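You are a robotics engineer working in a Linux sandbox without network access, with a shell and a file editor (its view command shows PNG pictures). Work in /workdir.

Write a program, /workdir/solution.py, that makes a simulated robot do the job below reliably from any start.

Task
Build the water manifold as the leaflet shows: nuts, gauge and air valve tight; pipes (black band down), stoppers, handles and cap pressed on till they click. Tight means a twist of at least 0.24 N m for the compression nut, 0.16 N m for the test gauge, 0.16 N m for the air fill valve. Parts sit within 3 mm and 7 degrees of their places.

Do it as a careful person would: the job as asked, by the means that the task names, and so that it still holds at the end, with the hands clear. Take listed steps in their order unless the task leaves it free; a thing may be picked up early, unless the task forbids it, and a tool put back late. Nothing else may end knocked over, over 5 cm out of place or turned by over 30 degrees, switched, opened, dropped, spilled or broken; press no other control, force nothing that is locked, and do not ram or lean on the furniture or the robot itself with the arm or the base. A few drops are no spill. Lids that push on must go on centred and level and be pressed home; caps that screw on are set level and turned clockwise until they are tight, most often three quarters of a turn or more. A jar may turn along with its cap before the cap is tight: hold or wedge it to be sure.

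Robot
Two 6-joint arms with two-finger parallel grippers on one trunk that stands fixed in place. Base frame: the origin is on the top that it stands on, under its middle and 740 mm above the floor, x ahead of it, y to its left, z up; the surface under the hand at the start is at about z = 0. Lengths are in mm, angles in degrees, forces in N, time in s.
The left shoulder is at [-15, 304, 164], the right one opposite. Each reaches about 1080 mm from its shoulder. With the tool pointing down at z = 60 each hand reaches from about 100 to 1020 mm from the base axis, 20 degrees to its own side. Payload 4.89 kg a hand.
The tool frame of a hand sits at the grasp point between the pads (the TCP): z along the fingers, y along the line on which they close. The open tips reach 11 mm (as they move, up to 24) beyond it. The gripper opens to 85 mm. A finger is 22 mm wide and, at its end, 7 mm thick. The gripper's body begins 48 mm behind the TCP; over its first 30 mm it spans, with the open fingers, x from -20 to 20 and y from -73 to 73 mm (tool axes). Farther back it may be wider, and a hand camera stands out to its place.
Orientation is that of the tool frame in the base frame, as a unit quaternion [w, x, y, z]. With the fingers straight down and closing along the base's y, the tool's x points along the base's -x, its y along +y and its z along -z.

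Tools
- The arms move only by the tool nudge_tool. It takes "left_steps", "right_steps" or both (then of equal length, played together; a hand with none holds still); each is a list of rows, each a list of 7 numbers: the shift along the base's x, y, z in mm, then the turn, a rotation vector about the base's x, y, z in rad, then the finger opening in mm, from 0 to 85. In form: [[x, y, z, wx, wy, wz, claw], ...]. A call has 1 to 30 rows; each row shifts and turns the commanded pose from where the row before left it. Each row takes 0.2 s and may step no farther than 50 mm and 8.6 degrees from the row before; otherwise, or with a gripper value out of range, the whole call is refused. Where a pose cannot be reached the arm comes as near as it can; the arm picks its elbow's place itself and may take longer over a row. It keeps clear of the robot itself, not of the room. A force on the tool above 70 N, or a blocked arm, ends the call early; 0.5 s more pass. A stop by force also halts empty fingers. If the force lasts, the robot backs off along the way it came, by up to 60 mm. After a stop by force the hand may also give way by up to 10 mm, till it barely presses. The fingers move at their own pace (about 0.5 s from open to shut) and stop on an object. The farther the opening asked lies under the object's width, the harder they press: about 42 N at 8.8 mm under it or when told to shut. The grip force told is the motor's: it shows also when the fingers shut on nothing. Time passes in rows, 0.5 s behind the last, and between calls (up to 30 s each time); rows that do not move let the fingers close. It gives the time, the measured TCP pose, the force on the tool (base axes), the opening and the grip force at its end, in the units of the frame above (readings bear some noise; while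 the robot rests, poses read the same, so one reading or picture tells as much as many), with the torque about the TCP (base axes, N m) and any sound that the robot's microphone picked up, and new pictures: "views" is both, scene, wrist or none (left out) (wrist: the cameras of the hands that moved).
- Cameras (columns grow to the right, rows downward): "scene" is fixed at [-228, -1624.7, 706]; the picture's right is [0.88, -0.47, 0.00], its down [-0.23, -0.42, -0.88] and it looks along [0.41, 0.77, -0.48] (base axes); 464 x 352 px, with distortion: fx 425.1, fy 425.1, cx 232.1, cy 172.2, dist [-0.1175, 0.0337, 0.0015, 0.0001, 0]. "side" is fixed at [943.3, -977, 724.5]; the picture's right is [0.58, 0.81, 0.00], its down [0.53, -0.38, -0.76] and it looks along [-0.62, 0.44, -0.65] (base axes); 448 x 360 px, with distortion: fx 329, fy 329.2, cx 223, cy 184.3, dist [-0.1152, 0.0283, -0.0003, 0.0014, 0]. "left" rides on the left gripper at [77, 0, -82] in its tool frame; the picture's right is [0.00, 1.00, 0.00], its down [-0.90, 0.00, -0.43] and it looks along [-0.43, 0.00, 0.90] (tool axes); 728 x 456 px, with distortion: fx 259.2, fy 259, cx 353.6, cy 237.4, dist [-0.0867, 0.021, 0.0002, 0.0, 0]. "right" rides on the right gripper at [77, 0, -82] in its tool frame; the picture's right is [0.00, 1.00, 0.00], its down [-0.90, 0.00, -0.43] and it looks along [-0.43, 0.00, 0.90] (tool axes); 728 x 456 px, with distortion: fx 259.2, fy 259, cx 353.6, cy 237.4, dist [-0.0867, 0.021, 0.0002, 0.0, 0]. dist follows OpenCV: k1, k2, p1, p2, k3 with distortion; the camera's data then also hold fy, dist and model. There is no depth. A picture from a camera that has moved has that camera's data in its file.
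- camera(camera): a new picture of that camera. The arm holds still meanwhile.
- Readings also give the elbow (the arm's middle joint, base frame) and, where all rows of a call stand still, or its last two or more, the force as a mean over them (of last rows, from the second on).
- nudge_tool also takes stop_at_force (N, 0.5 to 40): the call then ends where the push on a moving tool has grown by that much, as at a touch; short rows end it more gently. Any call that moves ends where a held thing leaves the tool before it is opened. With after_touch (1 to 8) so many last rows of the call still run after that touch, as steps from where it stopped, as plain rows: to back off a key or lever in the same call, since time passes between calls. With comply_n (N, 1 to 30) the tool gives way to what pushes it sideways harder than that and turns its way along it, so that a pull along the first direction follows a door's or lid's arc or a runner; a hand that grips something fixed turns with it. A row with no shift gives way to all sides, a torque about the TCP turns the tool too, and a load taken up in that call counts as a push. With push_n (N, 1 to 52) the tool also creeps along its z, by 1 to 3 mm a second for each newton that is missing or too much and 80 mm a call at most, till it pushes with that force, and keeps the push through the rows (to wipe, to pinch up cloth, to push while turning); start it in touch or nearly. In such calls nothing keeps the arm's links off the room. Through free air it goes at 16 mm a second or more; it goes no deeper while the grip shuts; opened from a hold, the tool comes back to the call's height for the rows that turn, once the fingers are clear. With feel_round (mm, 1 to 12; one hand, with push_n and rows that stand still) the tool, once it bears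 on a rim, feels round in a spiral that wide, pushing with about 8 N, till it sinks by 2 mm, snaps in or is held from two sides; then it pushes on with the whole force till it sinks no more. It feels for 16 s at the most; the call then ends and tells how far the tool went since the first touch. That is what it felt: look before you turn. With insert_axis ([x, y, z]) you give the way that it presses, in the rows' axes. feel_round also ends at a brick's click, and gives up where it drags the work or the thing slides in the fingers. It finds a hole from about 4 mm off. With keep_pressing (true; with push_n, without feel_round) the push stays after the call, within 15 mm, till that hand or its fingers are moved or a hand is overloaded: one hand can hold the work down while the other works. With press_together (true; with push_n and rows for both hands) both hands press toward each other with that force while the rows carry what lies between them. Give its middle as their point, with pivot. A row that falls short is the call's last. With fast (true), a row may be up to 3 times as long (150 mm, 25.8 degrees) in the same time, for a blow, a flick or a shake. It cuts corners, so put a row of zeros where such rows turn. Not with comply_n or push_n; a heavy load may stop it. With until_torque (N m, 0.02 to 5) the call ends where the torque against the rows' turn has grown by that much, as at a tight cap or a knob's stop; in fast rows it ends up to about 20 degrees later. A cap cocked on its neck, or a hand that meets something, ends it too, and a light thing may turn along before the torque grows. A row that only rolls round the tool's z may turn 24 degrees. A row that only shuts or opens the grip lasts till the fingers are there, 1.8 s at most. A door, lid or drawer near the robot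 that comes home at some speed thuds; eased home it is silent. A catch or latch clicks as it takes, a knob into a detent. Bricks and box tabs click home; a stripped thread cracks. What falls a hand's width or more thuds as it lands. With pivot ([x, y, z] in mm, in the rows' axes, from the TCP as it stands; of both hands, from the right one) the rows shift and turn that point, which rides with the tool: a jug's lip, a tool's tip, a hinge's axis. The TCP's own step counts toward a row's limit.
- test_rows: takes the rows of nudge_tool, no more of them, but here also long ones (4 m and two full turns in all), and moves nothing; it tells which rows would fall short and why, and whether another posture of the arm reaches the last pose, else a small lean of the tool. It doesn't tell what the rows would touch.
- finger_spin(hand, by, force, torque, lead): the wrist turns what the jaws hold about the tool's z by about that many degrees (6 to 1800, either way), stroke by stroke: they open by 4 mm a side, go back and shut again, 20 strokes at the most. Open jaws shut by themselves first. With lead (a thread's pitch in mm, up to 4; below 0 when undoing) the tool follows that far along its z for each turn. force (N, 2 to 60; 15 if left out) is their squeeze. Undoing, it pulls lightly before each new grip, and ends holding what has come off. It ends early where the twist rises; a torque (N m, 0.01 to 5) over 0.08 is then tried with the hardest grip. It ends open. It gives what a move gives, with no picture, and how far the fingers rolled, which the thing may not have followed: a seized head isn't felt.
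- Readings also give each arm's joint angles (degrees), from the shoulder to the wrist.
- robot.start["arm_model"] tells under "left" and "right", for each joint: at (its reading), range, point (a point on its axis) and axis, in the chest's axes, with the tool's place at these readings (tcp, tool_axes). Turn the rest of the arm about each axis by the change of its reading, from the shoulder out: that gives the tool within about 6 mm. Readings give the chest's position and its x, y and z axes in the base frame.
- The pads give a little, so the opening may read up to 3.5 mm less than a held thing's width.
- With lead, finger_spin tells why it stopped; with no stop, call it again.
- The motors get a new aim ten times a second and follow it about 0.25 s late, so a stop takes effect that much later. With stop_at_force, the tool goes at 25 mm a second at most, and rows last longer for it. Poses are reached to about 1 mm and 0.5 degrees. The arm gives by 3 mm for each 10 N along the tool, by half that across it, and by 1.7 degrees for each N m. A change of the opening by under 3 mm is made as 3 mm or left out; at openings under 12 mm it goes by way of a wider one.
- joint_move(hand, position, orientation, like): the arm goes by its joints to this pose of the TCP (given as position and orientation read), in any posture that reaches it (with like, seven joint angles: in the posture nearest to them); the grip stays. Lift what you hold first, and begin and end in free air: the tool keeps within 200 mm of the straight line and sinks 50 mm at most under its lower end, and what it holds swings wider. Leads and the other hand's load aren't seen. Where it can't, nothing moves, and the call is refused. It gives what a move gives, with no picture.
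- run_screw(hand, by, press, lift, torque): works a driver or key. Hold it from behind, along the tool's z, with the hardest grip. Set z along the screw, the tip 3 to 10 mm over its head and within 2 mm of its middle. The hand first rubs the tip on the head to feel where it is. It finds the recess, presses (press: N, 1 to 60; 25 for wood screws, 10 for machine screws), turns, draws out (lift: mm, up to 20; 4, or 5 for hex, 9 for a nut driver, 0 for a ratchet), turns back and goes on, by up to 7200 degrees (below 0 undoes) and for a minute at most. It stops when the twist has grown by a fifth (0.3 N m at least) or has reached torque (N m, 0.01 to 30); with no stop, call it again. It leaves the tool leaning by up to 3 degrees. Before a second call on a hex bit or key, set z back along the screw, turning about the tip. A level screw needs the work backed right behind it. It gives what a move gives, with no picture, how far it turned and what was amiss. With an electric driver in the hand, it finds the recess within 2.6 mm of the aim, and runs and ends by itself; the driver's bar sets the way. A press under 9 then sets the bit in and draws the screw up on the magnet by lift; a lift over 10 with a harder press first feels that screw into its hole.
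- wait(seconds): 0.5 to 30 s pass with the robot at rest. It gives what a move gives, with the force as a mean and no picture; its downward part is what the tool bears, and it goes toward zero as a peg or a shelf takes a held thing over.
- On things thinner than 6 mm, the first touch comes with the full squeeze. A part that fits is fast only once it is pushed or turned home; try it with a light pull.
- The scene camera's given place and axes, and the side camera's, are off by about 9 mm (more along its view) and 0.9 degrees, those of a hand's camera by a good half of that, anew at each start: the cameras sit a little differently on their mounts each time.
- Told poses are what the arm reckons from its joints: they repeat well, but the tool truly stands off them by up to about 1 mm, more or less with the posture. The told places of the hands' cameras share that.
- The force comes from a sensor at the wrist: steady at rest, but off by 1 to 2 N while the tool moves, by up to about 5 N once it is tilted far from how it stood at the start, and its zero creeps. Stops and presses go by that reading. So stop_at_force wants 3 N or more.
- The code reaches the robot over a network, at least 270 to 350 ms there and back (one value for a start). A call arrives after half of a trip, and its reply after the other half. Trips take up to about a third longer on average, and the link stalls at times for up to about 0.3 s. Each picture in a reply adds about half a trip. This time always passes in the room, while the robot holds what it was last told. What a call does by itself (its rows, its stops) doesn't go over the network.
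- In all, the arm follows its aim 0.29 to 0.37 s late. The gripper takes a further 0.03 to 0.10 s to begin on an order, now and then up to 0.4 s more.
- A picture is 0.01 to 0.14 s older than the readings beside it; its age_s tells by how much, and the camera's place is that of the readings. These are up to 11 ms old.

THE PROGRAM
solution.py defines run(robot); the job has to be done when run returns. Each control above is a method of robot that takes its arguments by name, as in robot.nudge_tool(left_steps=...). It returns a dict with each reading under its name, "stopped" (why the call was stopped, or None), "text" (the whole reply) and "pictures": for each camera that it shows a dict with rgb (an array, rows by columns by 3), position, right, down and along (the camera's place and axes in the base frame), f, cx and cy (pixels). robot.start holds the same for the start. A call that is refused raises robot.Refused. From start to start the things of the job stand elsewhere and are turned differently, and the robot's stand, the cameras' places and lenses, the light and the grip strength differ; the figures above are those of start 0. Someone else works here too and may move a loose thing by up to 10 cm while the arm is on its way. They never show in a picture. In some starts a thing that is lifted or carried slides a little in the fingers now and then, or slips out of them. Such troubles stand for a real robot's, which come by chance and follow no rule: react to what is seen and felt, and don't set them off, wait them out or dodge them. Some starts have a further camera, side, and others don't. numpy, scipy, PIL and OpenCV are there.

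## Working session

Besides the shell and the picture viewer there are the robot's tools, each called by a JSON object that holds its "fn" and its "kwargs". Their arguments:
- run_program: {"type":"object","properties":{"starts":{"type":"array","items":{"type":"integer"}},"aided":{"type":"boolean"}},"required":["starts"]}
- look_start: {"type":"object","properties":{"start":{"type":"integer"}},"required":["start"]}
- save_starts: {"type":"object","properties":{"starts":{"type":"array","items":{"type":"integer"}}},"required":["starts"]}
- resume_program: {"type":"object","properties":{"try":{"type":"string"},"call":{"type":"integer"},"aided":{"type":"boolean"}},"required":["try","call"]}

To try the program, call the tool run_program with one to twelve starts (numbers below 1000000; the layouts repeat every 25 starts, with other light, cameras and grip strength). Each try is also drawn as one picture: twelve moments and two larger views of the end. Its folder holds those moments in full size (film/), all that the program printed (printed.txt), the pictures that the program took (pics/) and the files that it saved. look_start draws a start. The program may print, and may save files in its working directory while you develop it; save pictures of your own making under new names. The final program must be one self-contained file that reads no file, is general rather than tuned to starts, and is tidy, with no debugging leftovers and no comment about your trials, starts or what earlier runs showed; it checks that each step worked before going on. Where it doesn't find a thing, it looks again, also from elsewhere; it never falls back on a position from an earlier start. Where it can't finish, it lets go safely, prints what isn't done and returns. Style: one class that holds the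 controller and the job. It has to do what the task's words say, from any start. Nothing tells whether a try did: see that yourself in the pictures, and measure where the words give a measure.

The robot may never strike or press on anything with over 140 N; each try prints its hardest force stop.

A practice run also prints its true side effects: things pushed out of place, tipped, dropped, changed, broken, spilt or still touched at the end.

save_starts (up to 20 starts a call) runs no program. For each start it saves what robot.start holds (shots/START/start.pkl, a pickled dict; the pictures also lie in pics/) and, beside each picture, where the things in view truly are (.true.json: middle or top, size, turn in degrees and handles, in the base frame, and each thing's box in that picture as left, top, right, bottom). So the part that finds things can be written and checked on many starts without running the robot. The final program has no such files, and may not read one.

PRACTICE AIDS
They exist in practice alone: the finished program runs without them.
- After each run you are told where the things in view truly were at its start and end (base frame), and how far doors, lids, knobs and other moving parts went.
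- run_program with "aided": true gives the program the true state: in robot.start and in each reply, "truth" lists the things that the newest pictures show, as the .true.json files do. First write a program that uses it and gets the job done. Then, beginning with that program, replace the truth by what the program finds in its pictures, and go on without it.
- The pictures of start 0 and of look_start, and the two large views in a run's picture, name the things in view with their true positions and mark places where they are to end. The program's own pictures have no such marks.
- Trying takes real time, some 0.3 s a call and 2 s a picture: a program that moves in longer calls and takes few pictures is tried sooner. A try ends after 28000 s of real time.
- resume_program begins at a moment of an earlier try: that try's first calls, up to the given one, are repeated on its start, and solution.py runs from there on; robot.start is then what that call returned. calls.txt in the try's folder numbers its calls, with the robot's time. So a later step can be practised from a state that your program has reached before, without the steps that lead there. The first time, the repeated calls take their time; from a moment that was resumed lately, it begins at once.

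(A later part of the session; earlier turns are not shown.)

View /workdir/tmp/a.png

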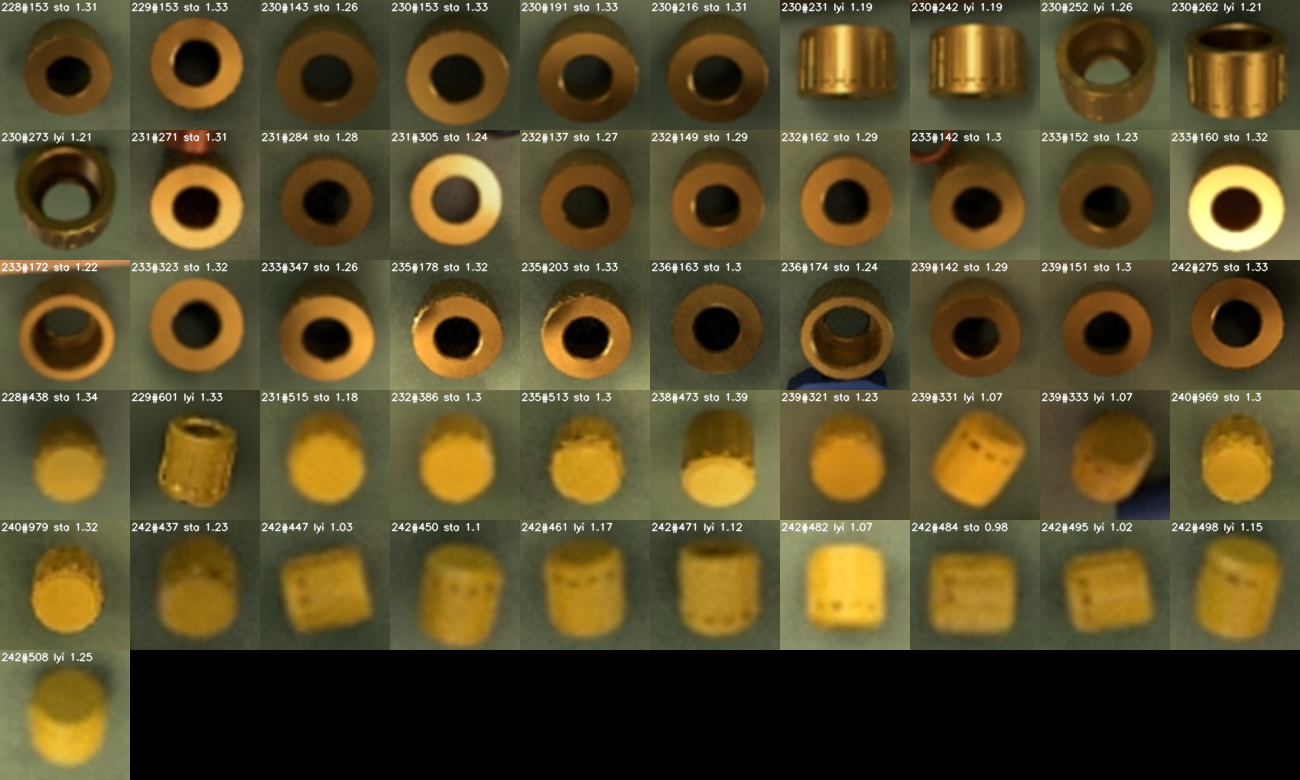

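```bash
cd /workdir; cat src/p1.py
```

```text
"""Builds the water manifold.

The hand cameras find the manifold, the pipe rack, the easel and the loose parts by fitting
solid models to the pictures. A planner chooses for each part a hand, a grasp and a free way
to its place, and force, height, finger gap and the click tell whether the step has worked.
Lengths are in mm, angles in degrees unless a name says otherwise; poses are 4 x 4 matrices.
"""
import heapq
from collections import Counter
from functools import lru_cache
from types import SimpleNamespace as Record

import cv2
import numpy as np
from numpy.linalg import inv, norm
from scipy.ndimage import binary_fill_holes, binary_opening, distance_transform_edt
from scipy.optimize import least_squares
from scipy.spatial import ConvexHull
from scipy.spatial.transform import Rotation

# ---------------------------------------------------------------- geometry

UP = np.array([0.0, 0.0, 1.0])


def turn(axis, degrees):
    return Rotation.from_euler(axis, degrees, degrees=True).as_matrix()


def pose(place=(0, 0, 0), yaw=0.0, attitude=np.eye(3)):
    frame = np.eye(4)
    frame[:3, :3] = turn("z", yaw) @ attitude
    frame[:3, 3] = place
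    return frame


def twist(values):
    """The pose given by a shift and a rotation vector in degrees."""
    return pose(values[:3], 0, Rotation.from_rotvec(np.radians(values[3:])).as_matrix())


def apply(frame, points):
    return np.asarray(points, float) @ frame[:3, :3].T + frame[:3, 3]


def shifted(frames, by):
    frames = np.array(frames)
    frames[..., :3, 3] += by
    return frames


def backed(frames, distance):
    """Tool poses drawn back along the fingers."""
    return shifted(frames, -distance * frames[..., :3, 2])


def spun(frame, centre, angles):
    """Copies of a pose, turned by each angle about the upright through centre."""
    return np.array([pose(centre, angle) for angle in angles]) @ shifted(frame, -np.asarray(centre))


def down(tilt):
    """Attitude of a tool that points down; a positive tilt brings its camera above it."""
    return np.diag([-1.0, 1.0, -1.0]) @ turn("y", tilt)


def heading(vector):
    return np.degrees(np.arctan2(vector[1], vector[0]))


# ---------------------------------------------------------------- solid models

def circle(radius, corners=32, phase=0.0):
    angles = np.radians(phase + np.arange(corners) * 360 / corners)
    return radius * np.c_[np.cos(angles), np.sin(angles)]


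def layers(*sections):
    """The corners of a convex solid, from its outlines at several heights."""
    return np.vstack([np.c_[outline, np.full(len(outline), z)] for outline, z in sections])


def cylinder(radius, foot, top, at=(0, 0)):
    return layers((circle(radius) + at, foot), (circle(radius) + at, top))


def box(x0, x1, y0, y1, z0, z1, chamfer=0.0):
    if chamfer:
        inset = chamfer * np.repeat(1 - np.eye(3), 2, axis=1) * np.tile([1, -1], 3)
        return np.vstack([box(*limits) for limits in [x0, x1, y0, y1, z0, z1] + inset])
    return np.array([[x, y, z] for x in (x0, x1) for y in (y0, y1) for z in (z0, z1)], float)


def shape(solids, covers=()):
    """Edges and faces of a union of convex solids; covers only hide what lies behind them."""
    edges, planes, skins = [], [], []
    for index, corners in enumerate([*solids, *covers]):
        hull = ConvexHull(corners)
        planes.append(np.unique(hull.equations.round(5), axis=0))
        face, side = np.nonzero(hull.neighbors > np.arange(len(hull.neighbors))[:, None])
        normals = hull.equations[face, :3], hull.equations[hull.neighbors[face, side], :3]
        ends = [corners[hull.simplices[face, (side + k) % 3]] for k in (1, 2)]
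        found = np.stack([*ends, *normals], 1)[np.sum(normals[0] * normals[1], 1) < 0.9999]
        long = [np.linspace(a, b, int(norm(b - a) / 20) + 2) for a, b, _, _ in found if norm(b - a) > 30]
        skins.append(np.vstack([corners, *long]))
        if index < len(solids):
            edges.append(found)
    start, end, left, right = np.concatenate(edges).transpose(1, 0, 2)
    return Record(solids=list(solids), planes=planes, skins=skins, start=start, end=end,
                  left=left, right=right, sharp=np.sum(left * right, 1) < 0.93)


def block(frame, x0, x1, y0, y1, z0, z1, rounding=0.0):
    """An obstacle: a box in the given frame, grown sideways by rounding (so also a cylinder)."""
    centre = frame @ pose([(x0 + x1) / 2, (y0 + y1) / 2, (z0 + z1) / 2])
    half = np.array([x1 - x0, y1 - y0, z1 - z0]) / 2
    extent = abs(centre[:3, :3]) @ (half + [rounding, rounding, 0])
    return Record(frame=centre, half=half, rounding=rounding, extent=extent)


def post(frame, radius, foot, top, at=(0, 0)):
    return block(frame, at[0], at[0], at[1], at[1], foot, top, radius)


# The manifold's x runs along its bar from the air valve to the gauge; its valves point to -y.
BAR_Y, VALVE_Y, AIR_X, GAUGE_X = 12.5, -32.5, -130, 135
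OUTLETS = {"red": -65, "white": 0, "blue": 65}


def manifold_solids():
    solids = [box(-170, 170, -57.5, 57.5, 0, 18.2), box(-152, 152, -3.5, 28.5, 18.2, 51, 3),
              cylinder(6.35, 51, 63, (AIR_X, BAR_Y)), cylinder(6.35, 51, 62, (GAUGE_X, BAR_Y))]
    for x in OUTLETS.values():
        at = (x, BAR_Y)
        solids += [cylinder(11.5, 51, 68, at), box(x - 12, x + 12, -43.4, -3.5, 18.2, 45.2, 2.8),
                   np.vstack([cylinder(5.25, 68, 82, at), cylinder(3.7, 82, 84, at)]),
                   np.vstack([box(x - 4.75, x + 4.75, -34.85, -30.15, 45.2, 56.7),
                              box(x - 4.75, x + 4.75, -33.65, -31.35, 56.7, 58.2)])]
    for x in (-100, 100):
        solids += [box(x - 6, x + 6, -5, 30, 18.2, 52.7), box(x - 6, x + 6, -19.3, 44.3, 18.2, 20)]
    return solids


def manifold_blocks(frame):
    blocks = [block(frame, -170, 170, -57.5, 57.5, 0, 20), block(frame, -166, 166, -4, 29, 0, 52),
              post(frame, 6.5, 0, 63, (AIR_X, BAR_Y)), post(frame, 6.5, 0, 63, (GAUGE_X, BAR_Y))]
    for x in OUTLETS.values():
        blocks += [post(frame, 11.5, 0, 68, (x, BAR_Y)), post(frame, 5.5, 0, 84, (x, BAR_Y)),
                   block(frame, x - 12, x + 12, -44, 0, 0, 46), block(frame, x - 5, x + 5, -35, -30, 0, 58)]
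    return blocks


def handle_solids():
    hub = [(-5.5, 0), (5.5, 0), (5.5, 15.2), (-5.5, 15.2)]
    wing = np.array([(5.5, 0), (12, 0), (21, 5), (21, 19.3), (5.5, 15.2)])
    return [np.array([[x, y, z] for x, z in outline for y in (-7, 7)], float)
            for outline in (hub, wing, wing * [-1, 1])]


MANIFOLD = shape(manifold_solids())
RACK_BOXES = [(-75, 75, -20, 80, 0, 8), (-75, 75, 40, 80, 8, 26)]
RACK_PEGS, RACK_TOP = (-50, 0, 50), 8
RACK = shape([box(*limits) for limits in RACK_BOXES])
EASEL_LEAN = pose(attitude=turn("y", 30))
EASEL = shape([apply(EASEL_LEAN, box(-2, 10, -225, 225, 0, 310)), box(0, 170, -225, 225, 0, 2)])

# Each part stands on its origin with z up, as it is mounted.
#   tones: its colours     radius, height: its bulk     side: height of its axis when it lies
#   width: what the fingers close on, least and most     opening: the gap that passes over it
#   standing: height of the fingertips over its foot     lying: their place along its axis
KINDS = {
    "pipe": Record(model=shape([cylinder(7.5, 0, 90), cylinder(5.7, 90, 90.1)]),
                   tones=tuple(OUTLETS), radius=7.5, height=90, side=7.5,
                   width=(15, 15), opening=35, standing=21, lying=36),
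    "ring": Record(model=shape([cylinder(10.7, 0, 9.4), cylinder(8.9, -0.1, 9.5)]),
                   tones=("copper",), radius=10.7, height=9.4, side=10.3,
                   width=(20, 21.5), opening=34, standing=2, lying=5),
    "nut": Record(model=shape([cylinder(16.7, 0, 21.7), cylinder(8.9, 21.7, 21.8), cylinder(11.5, -0.1, 0)]),
                  tones=("brass", "copper"), radius=17, height=21.7, side=15.7,
                  width=(31.3, 34), opening=47, standing=6, lying=14),
    "stopper": Record(model=shape([layers((circle(3.5), 0), (circle(5), 1.5), (circle(5), 14)),
                                   cylinder(10.1, 14, 27)]),
                      tones=("black",), radius=10.3, height=27, side=10.1,
                      width=(20, 21.5), opening=34, standing=15, lying=20.5),
    "handle": Record(model=shape(handle_solids()),
                     tones=tuple(OUTLETS), radius=21, height=19.3, side=7,
                     width=(42, 42), opening=55, standing=10, lying=14),
    "valve": Record(model=shape([layers((circle(13.3, 6, 30), 0), (circle(13.3, 6, 30), 16.8)),
                                 layers((circle(10), 16.8), (circle(3.1), 20)), cylinder(3.1, 20, 41.3)]),
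                    tones=("brass", "copper"), radius=13.4, height=41.3, side=11.7,
                    width=(23.2, 27), opening=40, standing=4, lying=14),
    "cap": Record(model=shape([cylinder(7.5, 0, 14.2)]),
                  tones=("brass",), radius=7.5, height=14.2, side=7.5,
                  width=(14, 15.5), opening=29, standing=4, lying=11),
    "gauge": Record(model=shape([cylinder(12.5, 0, 21.5), cylinder(25.4, 21.5, 37.5),
                                 cylinder(25.9, 37.5, 43.3), cylinder(23.1, 43.3, 43.4)]),
                    tones=("white", "black"), radius=26, height=43.4, side=25.9,
                    width=(49.5, 52), opening=68, standing=25, lying=33),
}
RESTS = {"pipe": ("lying", "standing"), "ring": ("standing", "lying"),
         "stopper": ("lying", "inverted"), "valve": ("lying", "standing"),
         "handle": ("lying", "standing", "inverted")}


def rests(kind):
    return RESTS.get(kind, ("standing", "lying", "inverted"))


def resting(kind, rest, x, y, yaw):
    """The pose of a part that rests on the table with its middle over x, y."""
    spec = KINDS[kind]
    if rest == "lying":
        return pose([x, y, spec.side], yaw, turn("x", 90)) @ pose([0, 0, -spec.height / 2])
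    if rest == "inverted":
        return pose([x, y, spec.height], yaw, turn("x", 180))
    return pose([x, y, 0], yaw)


def rest_of(frame):
    return ("inverted", "lying", "standing")[int(np.round(frame[2, 2])) + 1]


def make_part(kind, tone, frame, score=1.3, racked=False):
    """score tells how well the part fitted the picture, range from how far that was taken."""
    return Record(kind=kind, tone=tone, pose=frame, score=score, range=300.0, racked=racked, home=False)


def doubt(part):
    return part.range * (1.6 - part.score) ** 2


def middle(part):
    return apply(part.pose, [0, 0, KINDS[part.kind].height / 2])


def part_blocks(kind, frame):
    if kind == "handle":
        return [block(frame, -21, 21, -7, 7, 0, 19.3)]
    if kind == "valve":
        return [post(frame, 13.4, 0, 19), post(frame, 3.5, 0, 41.3)]
    return [post(frame, KINDS[kind].radius, 0, KINDS[kind].height)]


# ---------------------------------------------------------------- the gripper

def tip(gap):
    """How far the fingertips reach beyond the TCP."""
    return np.sqrt(57.15 ** 2 - (gap / 2 - 6.5) ** 2) - 32.5


def finger_boxes(gap):
    """(frame, limits) of the pads and links of both fingers, in tool axes."""
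    end, face = tip(gap), gap / 2
    swing = np.array([0, face - 6.5, end + 32.5])
    inner_root, outer_root = np.array([0, 12.7, -76.5]), np.array([0, 30.6, -83])
    knuckle = outer_root + turn("x", 41.2 - np.degrees(np.arcsin(swing[1] / 57.15))) @ [0, 31.5, -4.1]

    def link(a, b, half_width, radius):
        frame = pose(a, 0, turn("x", np.degrees(np.arctan2(a[1] - b[1], b[2] - a[2]))))
        return frame, (-half_width, half_width, -radius, radius, -0.7 * radius, norm(b - a) + 0.7 * radius)

    boxes = [(pose(), (-11, 11, face, face + 6.5, end - 37.5, end)),
             (pose(), (-8, 8, face + 6.5, face + 12.5, end - 42, end - 8)),
             link(inner_root + swing, outer_root + swing, 13.5, 7),
             link(outer_root + swing, knuckle, 13.5, 8), link(inner_root, inner_root + swing, 19.5, 6)]
    return [(pose(yaw=yaw) @ frame, limits) for yaw in (0, 180) for frame, limits in boxes]


PALM_BOXES = [(pose(), (-20, 20, -42, 42, -75, -48)), (pose(), (-32, 32, -42, 42, -101, -75))]
CAMERA_BOXES = [(pose(), (62, 98, -17, 17, -119, -82)), (pose(), (36, 64, -9, 9, -128, -108)),
                (pose(), (-56, -33, -17, 17, -124, -84))]


@lru_cache(maxsize=None)
def hand_spheres(gap):
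    """Rows of x, y, z and radius that cover the gripper; the pads' have no radius."""
    spheres = [[0, 0, z, 39] for z in (-125, -150, -175, -200)]
    for index, (frame, limits) in enumerate(finger_boxes(gap) + PALM_BOXES + CAMERA_BOXES):
        step, radius = (8, 0) if index in (0, 5) else (14, 1)
        low, high = np.reshape(limits, (3, 2)).T
        axes = [np.linspace(a, b, int(np.ceil((b - a) / step)) + 1) for a, b in zip(low, high)]
        grid = np.stack(np.meshgrid(*axes), -1).reshape(-1, 3)
        skin = apply(frame, grid[((grid == low) | (grid == high)).any(1)])
        spheres.extend(np.c_[skin, np.full(len(skin), radius)])
    return np.array(spheres)


def load_spheres(kind, hold):
    """Spheres that cover a part held at the pose hold, in tool axes."""
    spec = KINDS[kind]
    if kind == "handle":
        centres, radius = np.array([[x, 0, z] for x in (-16, -5, 5, 16) for z in (5, 14)]), 8
    else:
        radius = spec.radius
        inset = min(radius, spec.height) / 2
        centres = np.linspace(inset * UP, (spec.height - inset) * UP, int(spec.height / radius) + 1)
    return np.c_[apply(hold, centres), np.full(len(centres), radius + 1)]


# ---------------------------------------------------------------- pictures

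def make_view(picture, mount, tool, gap, slack):
    """A picture with its camera, the mat in it, and the area that the fingers hide."""
    left, _, right = np.linalg.svd(np.array([picture[key] for key in ("right", "down", "along")]).T)
    told = pose(picture["position"], 0, left @ right)
    rgb = picture["rgb"].astype(np.float32)
    view = Record(told=told, eye=told @ mount, tool=tool, gap=gap, size=rgb.shape[:2],
                  lens=np.array([[picture["f"], 0, picture["cx"]],
                                 [0, picture.get("fy", picture["f"]), picture["cy"]], [0, 0, 1]]),
                  distortion=np.array(picture.get("dist", np.zeros(5)), float),
                  image=cv2.GaussianBlur(np.log(rgb + 25), (0, 0), 0.6))
    red, green, blue = np.log(cv2.GaussianBlur(rgb, (0, 0), 0.7) + 12).transpose(2, 0, 1)
    hue = np.dstack([red - green, blue - green])
    greenish = hue[::3, ::3][(abs(hue[::3, ::3, 1] + 0.36) < 0.24) & (green[::3, ::3] > 4)]
    mat_hue = np.array([-0.08, -0.35])
    if len(greenish) > 100:
        mat_hue = np.median(greenish[greenish[:, 0] <= np.percentile(greenish[:, 0], 20)], 0)
        for _ in range(3):
            mat_hue = np.median(greenish[norm(greenish - mat_hue, axis=1) < 0.1], 0)
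    hue -= mat_hue.astype(np.float32)
    off_hue = norm(hue / np.float32([0.15, 0.2]), axis=2)
    weight = ((off_hue < 0.7) & (red < np.log(242 + 12))).astype(np.float32) + 1e-4
    light = green - cv2.GaussianBlur(green * weight, (0, 0), 7) / cv2.GaussianBlur(weight, (0, 0), 7)
< truncated lines 325-431 >
...[seen], pixels[seen]
            normals = (project(view, apply(frame, points + 0.1 * directions[seen])) - pixels)[:, ::-1] * [1, -1]
            normals /= norm(normals, axis=1, keepdims=True) + 1e-9
            offsets, clearness = nearest_edges(view, pixels, normals, width)
            matches.append((view, points, normals, pixels + normals * offsets[:, None]))
            weights.append(clearness)
        if not matches:
            return values, 0.0

        def misses(trial):
            return np.concatenate([np.sum((project(view, apply(place(trial, view), points)) - found) * normals, 1)
                                   for view, points, normals, found in matches])

        weights, miss, change = np.concatenate(weights), misses(values), np.zeros(len(values))
        slopes = np.array([misses(values + unit / 100) - miss for unit in np.eye(len(values))]).T * 100
        for _ in range(5):
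            trust = weights / (1 + ((miss + slopes @ change) / (0.3 * width)) ** 2)
            change = -np.linalg.solve(slopes.T @ (slopes * trust[:, None]) + np.diag(stiffness),
                                      slopes.T @ (trust * miss) + stiffness * values)
        values = values + change
        quality = np.mean(weights * (abs(miss + slopes @ change) < 0.8))
    return values, quality


def slid(frame, values, centre=None):
    """A pose shifted by x and y, turned by an angle about centre, and perhaps raised."""
    centre = frame[:3, 3] if centre is None else centre
    return shifted(spun(frame, centre, values[2:3])[0], [values[0], values[1], sum(values[3:])])


def fit_on_table(views, model, frame, spread, widths, step, centre=None):
    values, quality = fit(views, model, lambda trial, view: slid(frame, trial, centre), spread, widths, step)
    return slid(frame, values[:3], centre), quality


def tone_of(tones):
    """The name of the mean colour of pixels, given by their hue and light beside the mat's."""
    warm, cool, light = tones.mean(0) - [0.12, 0.17, 0]
    if np.hypot(warm, cool) < 0.17:
        return "white" if light > -0.05 else "black"
    return ("blue", "brass", "copper", "red", "blue")[np.searchsorted([-140, -65, -28, 55], heading([warm, cool]))]


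def recognise(view, blob, unknown, corner):
    """The part that fits a patch of the picture best, or None.

    blob and unknown are masks of a window with its top left at corner."""
    window = np.s_[corner[1]:corner[1] + blob.shape[0], corner[0]:corner[0] + blob.shape[1]]
    tone = tone_of(view.tone[window][blob & ~view.mat[window]])
    centre = np.argwhere(blob).mean(0)[::-1] + corner

    def overlap(kind, frame):
        drawn = silhouette(view, KINDS[kind].model.solids, frame, corner, blob.shape)
        shown = drawn & ~unknown
        if shown.sum() <= 0.7 * drawn.sum():
            return 0.0, centre
        return (shown & blob).sum() / (shown | blob).sum(), np.argwhere(shown).mean(0)[::-1] + corner

    guesses = []
    for kind, spec in KINDS.items():
        for rest in rests(kind) if tone in spec.tones else ():
            if (kind, rest, tone) == ("gauge", "inverted", "white"):
                continue
            level = spec.side if rest == "lying" else spec.height / 2
            spot = on_level(view, centre, level)
            for yaw in range(0, 360, 15) if rest == "lying" or kind == "handle" else (0,):
                frame = resting(kind, rest, *spot[:2], yaw)
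                share, drawn_centre = overlap(kind, frame)
                if share < 0.2:
                    break
                frame = shifted(frame, spot - on_level(view, drawn_centre, level))
                guesses.append((overlap(kind, frame)[0] + 0.04 * (rest == rests(kind)[0]), kind, frame))
    guesses.sort(key=lambda guess: -guess[0])
    tried, fits = [], [(0.0, None)]
    for share, kind, frame in guesses:
        if share < max(0.6, guesses[0][0] - 0.15) or len(tried) == 5:
            break
        if any(kind == other and np.trace(frame[:3, :3].T @ turned) > 2.6 for other, turned in tried):
            continue
        tried.append((kind, frame[:3, :3]))
        part = make_part(kind, tone, frame)
        part.range = norm(middle(part) - view.eye[:3, 3])
        part.pose, quality = fit_on_table([view], KINDS[kind].model, frame, (3, 3, 10),
                                          (3, 2, 1.5, 1.2), part.range / 250, middle(part))
        share = overlap(kind, part.pose)[0]
        part.score = share + 0.5 * quality
        if share > 0.66 and quality > 0.3 and part.score > 0.93:
            fits.append((part.score + part.range / 2500 * (rest_of(frame) == rests(kind)[0]), part))
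    return max(fits, key=lambda found: found[0])[1]


def find_parts(view, unknown, around):
    """The parts that lie on the mat outside the unknown area, within reach of around."""
    count, labels, stats, centres = cv2.connectedComponentsWithStats((~view.mat & ~unknown).astype(np.uint8))
    parts = []
    for label in range(1, count):
        left, top, width, height, area = stats[label]
        spot = on_level(view, centres[label], 10)
        distance = norm(spot - view.eye[:3, 3])
        pixel = distance / view.lens[0, 0]
        cut = min(left, top, view.size[1] - left - width, view.size[0] - top - height) < 2
        if cut or distance > 620 or norm(spot[:2] - around[:2]) > 640 or not 70 < area * pixel ** 2 < 12000:
            continue
        pad = max(width, height) // 3 + 4
        corner = np.maximum([left - pad, top - pad], 0)
        window = np.s_[corner[1]:top + height + pad, corner[0]:left + width + pad]
        blob = binary_fill_holes(labels[window] == label)
        runs_on = (unknown & ~view.mat)[window][grown(blob, 1) & ~blob].mean() > 0.15
        part = not runs_on and recognise(view, blob, unknown[window], corner)
        if part:
            parts.append(part)
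    return parts


# ---------------------------------------------------------------- the table from above

CELL = 5.0
TABLE = np.stack(np.meshgrid(np.arange(-250, 900, CELL), np.arange(-1300, 1000, CELL), [0.0],
                             indexing="ij"), -1)[:, :, 0]


def from_above(view, layer, height=0.0):
    """A layer of the picture as a map of the table at a height, and where it is seen."""
    points = TABLE + height * UP
    values, seen = sample(view, layer, project(view, points))
    seen &= norm(points - view.eye[:3, 3], axis=2) < 900
    return values & seen, seen


def best_matches(layer, rectangles, yaws, count):
    """(score, pose) where a pattern of (x0, x1, y0, y1, weight) rectangles agrees with a map."""
    offsets = np.stack(np.meshgrid(*[np.arange(-48, 49) * CELL] * 2, indexing="ij"), -1)
    scores, matches = [], []
    for yaw in yaws:
        x, y = np.moveaxis(offsets @ turn("z", yaw)[:2, :2], -1, 0)
        pattern = sum(weight * ((x >= x0) & (x <= x1) & (y >= y0) & (y <= y1))
                      for x0, x1, y0, y1, weight in rectangles).astype(np.float32)
        scores.append(cv2.filter2D(layer.astype(np.float32), -1, pattern / abs(pattern).sum(),
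                                   borderType=cv2.BORDER_CONSTANT))
    scores = np.array(scores)
    for _ in range(count):
        k, i, j = np.unravel_index(scores.argmax(), scores.shape)
        matches.append((scores[k, i, j], pose(TABLE[i, j], yaws[k])))
        scores[:, max(i - 4, 0):i + 5, max(j - 4, 0):j + 5] = -1
    return matches


def bare_share(view, solids, frame):
    """How much of the place where these solids should be seen shows the bare mat."""
    inner = ~grown(~silhouette(view, solids, frame), 1) & ~view.fingers
    return (inner & view.mat).sum() / max(inner.sum(), 30)


def find_board(views, model, taken=False):
    """(quality, pose) of the best fit of a model on a wooden board, off the part of the map that is taken."""
    (x0, y0, _), (x1, y1, _) = model.solids[0].min(0), model.solids[0].max(0)
    votes = 0
    for view in views:
        wood = from_above(view, ~view.mat & (view.tone[..., 1] < 0.08), 15)[0]
        votes = votes + 1.0 * wood - from_above(view, view.mat, 15)[0]
    pattern = [(x0 - 20, x1 + 20, y0 - 20, y1 + 20, -1.5), (x0, x1, y0, y1, 2.5)]
    fits = [(0.0, None)]
    for score, frame in best_matches(np.where(taken, 0, np.sign(votes)), pattern, range(0, 180, 5), 4):
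        shown = [sample(view, view.mat, project(view, apply(frame, model.skins[0])))[1].mean() for view in views]
        guesses = spun(frame, apply(frame, [(x0 + x1) / 2, (y0 + y1) / 2, 0]), (0, 180))
        for k in np.argsort(shown)[-3:]:
            for guess in guesses if score > 0.45 and shown[k] > 0.7 else ():
                found, quality = fit_on_table([views[k]], model, guess, (8, 8, 4, 4), (8, 6, 4, 3, 2, 1.5), 5)
                fits.append((quality - 2 * bare_share(views[k], model.solids[:1], found), found))
    return max(fits, key=lambda found: found[0])


def settle(view, model, frame):
    """(quality, pose) of the best fit of a model that is within about 15 mm of frame."""
    fits = [fit_on_table([view], model, shifted(frame, [x, y, 0]), (6, 6, 3, 4), (8, 6, 4, 3, 2, 1.5), 6)[::-1]
            for x in (-10, 0, 10) for y in (-10, 0, 10)]
    return max(fits, key=lambda found: found[0])


def find_easel(bare, seen, behind):
    """(score, pose) of the foot of the easel that stands behind a place, facing the robot."""
    near = (abs(TABLE[..., 1] - behind[1]) < 420) & (TABLE[..., 0] > behind[0] + 100)
    pattern = [(-25, 60, -240, 240, -1), (0, 60, -210, 210, 1), (0, 30, -210, 210, 1)]
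    return best_matches((seen - 2.0 * bare) * near, pattern, np.arange(-24, 25, 1.5), 1)[0]


# ---------------------------------------------------------------- the arms

JOINT_RANGE = np.array([[-165, -90, 12, -60, 15, -170], [165, 107, 157, 222, 165, 170]])


def arm_geometry(start, name):
    """Link lengths from the robot's arm model; the left arm is the right one mirrored."""
    model, chest = start["arm_model"][name], np.array(start["chest position"])
    points, axes = np.array(model["point"]) + chest, np.array(model["axis"])
    side = np.sign(-points[0, 1])
    lateral = axes[1] * side
    return Record(name=name, base=points[0], mirror=np.array([1, side, 1]),
                  upper=norm(np.cross(points[3] - points[1], lateral)),
                  fore=norm(np.cross(points[4] - points[3], lateral)),
                  offset=(points[5] - points[0]) @ lateral,
                  wrist=(points[5] - points[6]) @ axes[5] * side,
                  hand=(model["tcp"] + chest - points[5]) @ np.array(model["tool_axes"])[2])


def dot(a, b):
    return np.sum(a * b, -1)


def joints_for(arm, tools):
    """The six joint angles for each tool pose, with the elbow up; NaN where there are none."""
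    x, z = tools[..., :3, 0] * arm.mirror, tools[..., :3, 2] * arm.mirror
    wrist = (tools[..., :3, 3] - arm.base) * arm.mirror - arm.hand * z
    with np.errstate(invalid="ignore", divide="ignore"):
        pan = np.arctan2(wrist[..., 1], wrist[..., 0]) - np.arcsin(arm.offset / norm(wrist[..., :2], axis=-1))
        outward = np.stack([np.cos(pan), np.sin(pan), 0 * pan], -1)
        lateral = np.cross(UP, outward)
        link = np.cross(z, lateral)
        link /= norm(link, axis=-1, keepdims=True)
        out, rise = dot(wrist - arm.wrist * link, outward), wrist[..., 2] - arm.wrist * link[..., 2]
        elbow = np.arccos((out ** 2 + rise ** 2 - arm.upper ** 2 - arm.fore ** 2) / (2 * arm.upper * arm.fore))
        lift = np.arctan2(out, rise) - np.arctan2(arm.fore * np.sin(elbow), arm.upper + arm.fore * np.cos(elbow))
        return np.degrees(np.stack([pan, lift, elbow, lift + elbow + np.arctan2(link[..., 2], dot(link, outward)),
                                    np.arccos(dot(z, lateral)),
                                    np.arctan2(dot(np.cross(x, link), z), -dot(link, x))], -1))


def posture(arm, joints):
    """Tool poses for rows of joint angles, with the links as (from, to, radius) capsules."""
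    pan, lift, elbow, bend, swing, roll = np.radians(joints).T[..., None]
    outward = np.hstack([np.cos(pan), np.sin(pan), 0 * pan])
    lateral = np.cross(UP, outward)

    def way(angle):
        return outward * np.sin(angle) + UP * np.cos(angle)

    link = way(lift + elbow - bend + np.pi / 2)
    z = lateral * np.cos(swing) + np.cross(lateral, link) * np.sin(swing)
    x = (-link * np.cos(roll) - np.cross(z, link) * np.sin(roll)) * arm.mirror
    crook = arm.upper * way(lift)
    end = crook + arm.fore * way(lift + elbow)
    knob = end + arm.offset * lateral
    wrist = knob + arm.wrist * link
    links = [(0 * lateral, 150 * lateral, 62), (138 * lateral, crook + 138 * lateral, 50),
             (crook + 150 * lateral, crook, 58), (crook + 7 * lateral, end + 7 * lateral, 42),
             (end - 15 * lateral, knob, 46), (knob - 25 * link, wrist, 46), (wrist - 25 * z, wrist + 70 * z, 46)]
    tools = np.tile(np.eye(4), (len(joints), 1, 1))
    tools[:, :3] = np.stack([x, np.cross(z * arm.mirror, x), z * arm.mirror,
                             arm.base + (wrist + arm.hand * z) * arm.mirror], -1)
    return tools, [(arm.base + a * arm.mirror, arm.base + b * arm.mirror, radius) for a, b, radius in links]


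def beads(links):
    """Spheres along capsules: centres for each posture, and radii."""
    centres, radii = [], []
    for a, b, radius in links:
        for share in np.linspace(0, 1, int(norm(b[0] - a[0]) / 30) + 2):
            centres.append(a + share * (b - a))
            radii.append(radius)
    return np.stack(centres, 1), np.array(radii)


def capsule_distance(centres, radii, a, b, radius):
    """For each posture, the least distance of its spheres from a capsule."""
    a, along = np.reshape(a, (-1, 1, 3)), np.reshape(np.subtract(b, a), (-1, 1, 3))
    share = np.clip(dot(centres - a, along) / dot(along, along), 0, 1)
    return (norm(centres - a - share[..., None] * along, axis=-1) - radii).min(1) - radius


FAR = 30.0


def block_distance(centres, radii, blocks):
    """For each posture, the least distance of its spheres from the blocks, up to FAR."""
    least = np.full(len(centres), FAR)
    low, high = (centres - radii[:, None]).min(1) - FAR, (centres + radii[:, None]).max(1) + FAR
    for item in blocks:
        centre = item.frame[:3, 3]
        near = np.flatnonzero(((low < centre + item.extent) & (high > centre - item.extent)).all(1))
        posture_of, sphere = np.nonzero(centres[near, :, 2] - radii < centre[2] + item.extent[2] + FAR)
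        if len(sphere):
            beyond = abs((centres[near[posture_of], sphere] - centre) @ item.frame[:3, :3]) - item.half
            side = norm(beyond[:, :2].clip(0), axis=1) + beyond[:, :2].max(1).clip(None, 0) - item.rounding
            top = beyond[:, 2]
            distance = np.hypot(side.clip(0), top.clip(0)) + np.maximum(side, top).clip(None, 0)
            np.minimum.at(least, near[posture_of], distance - radii[sphere])
    return least
```

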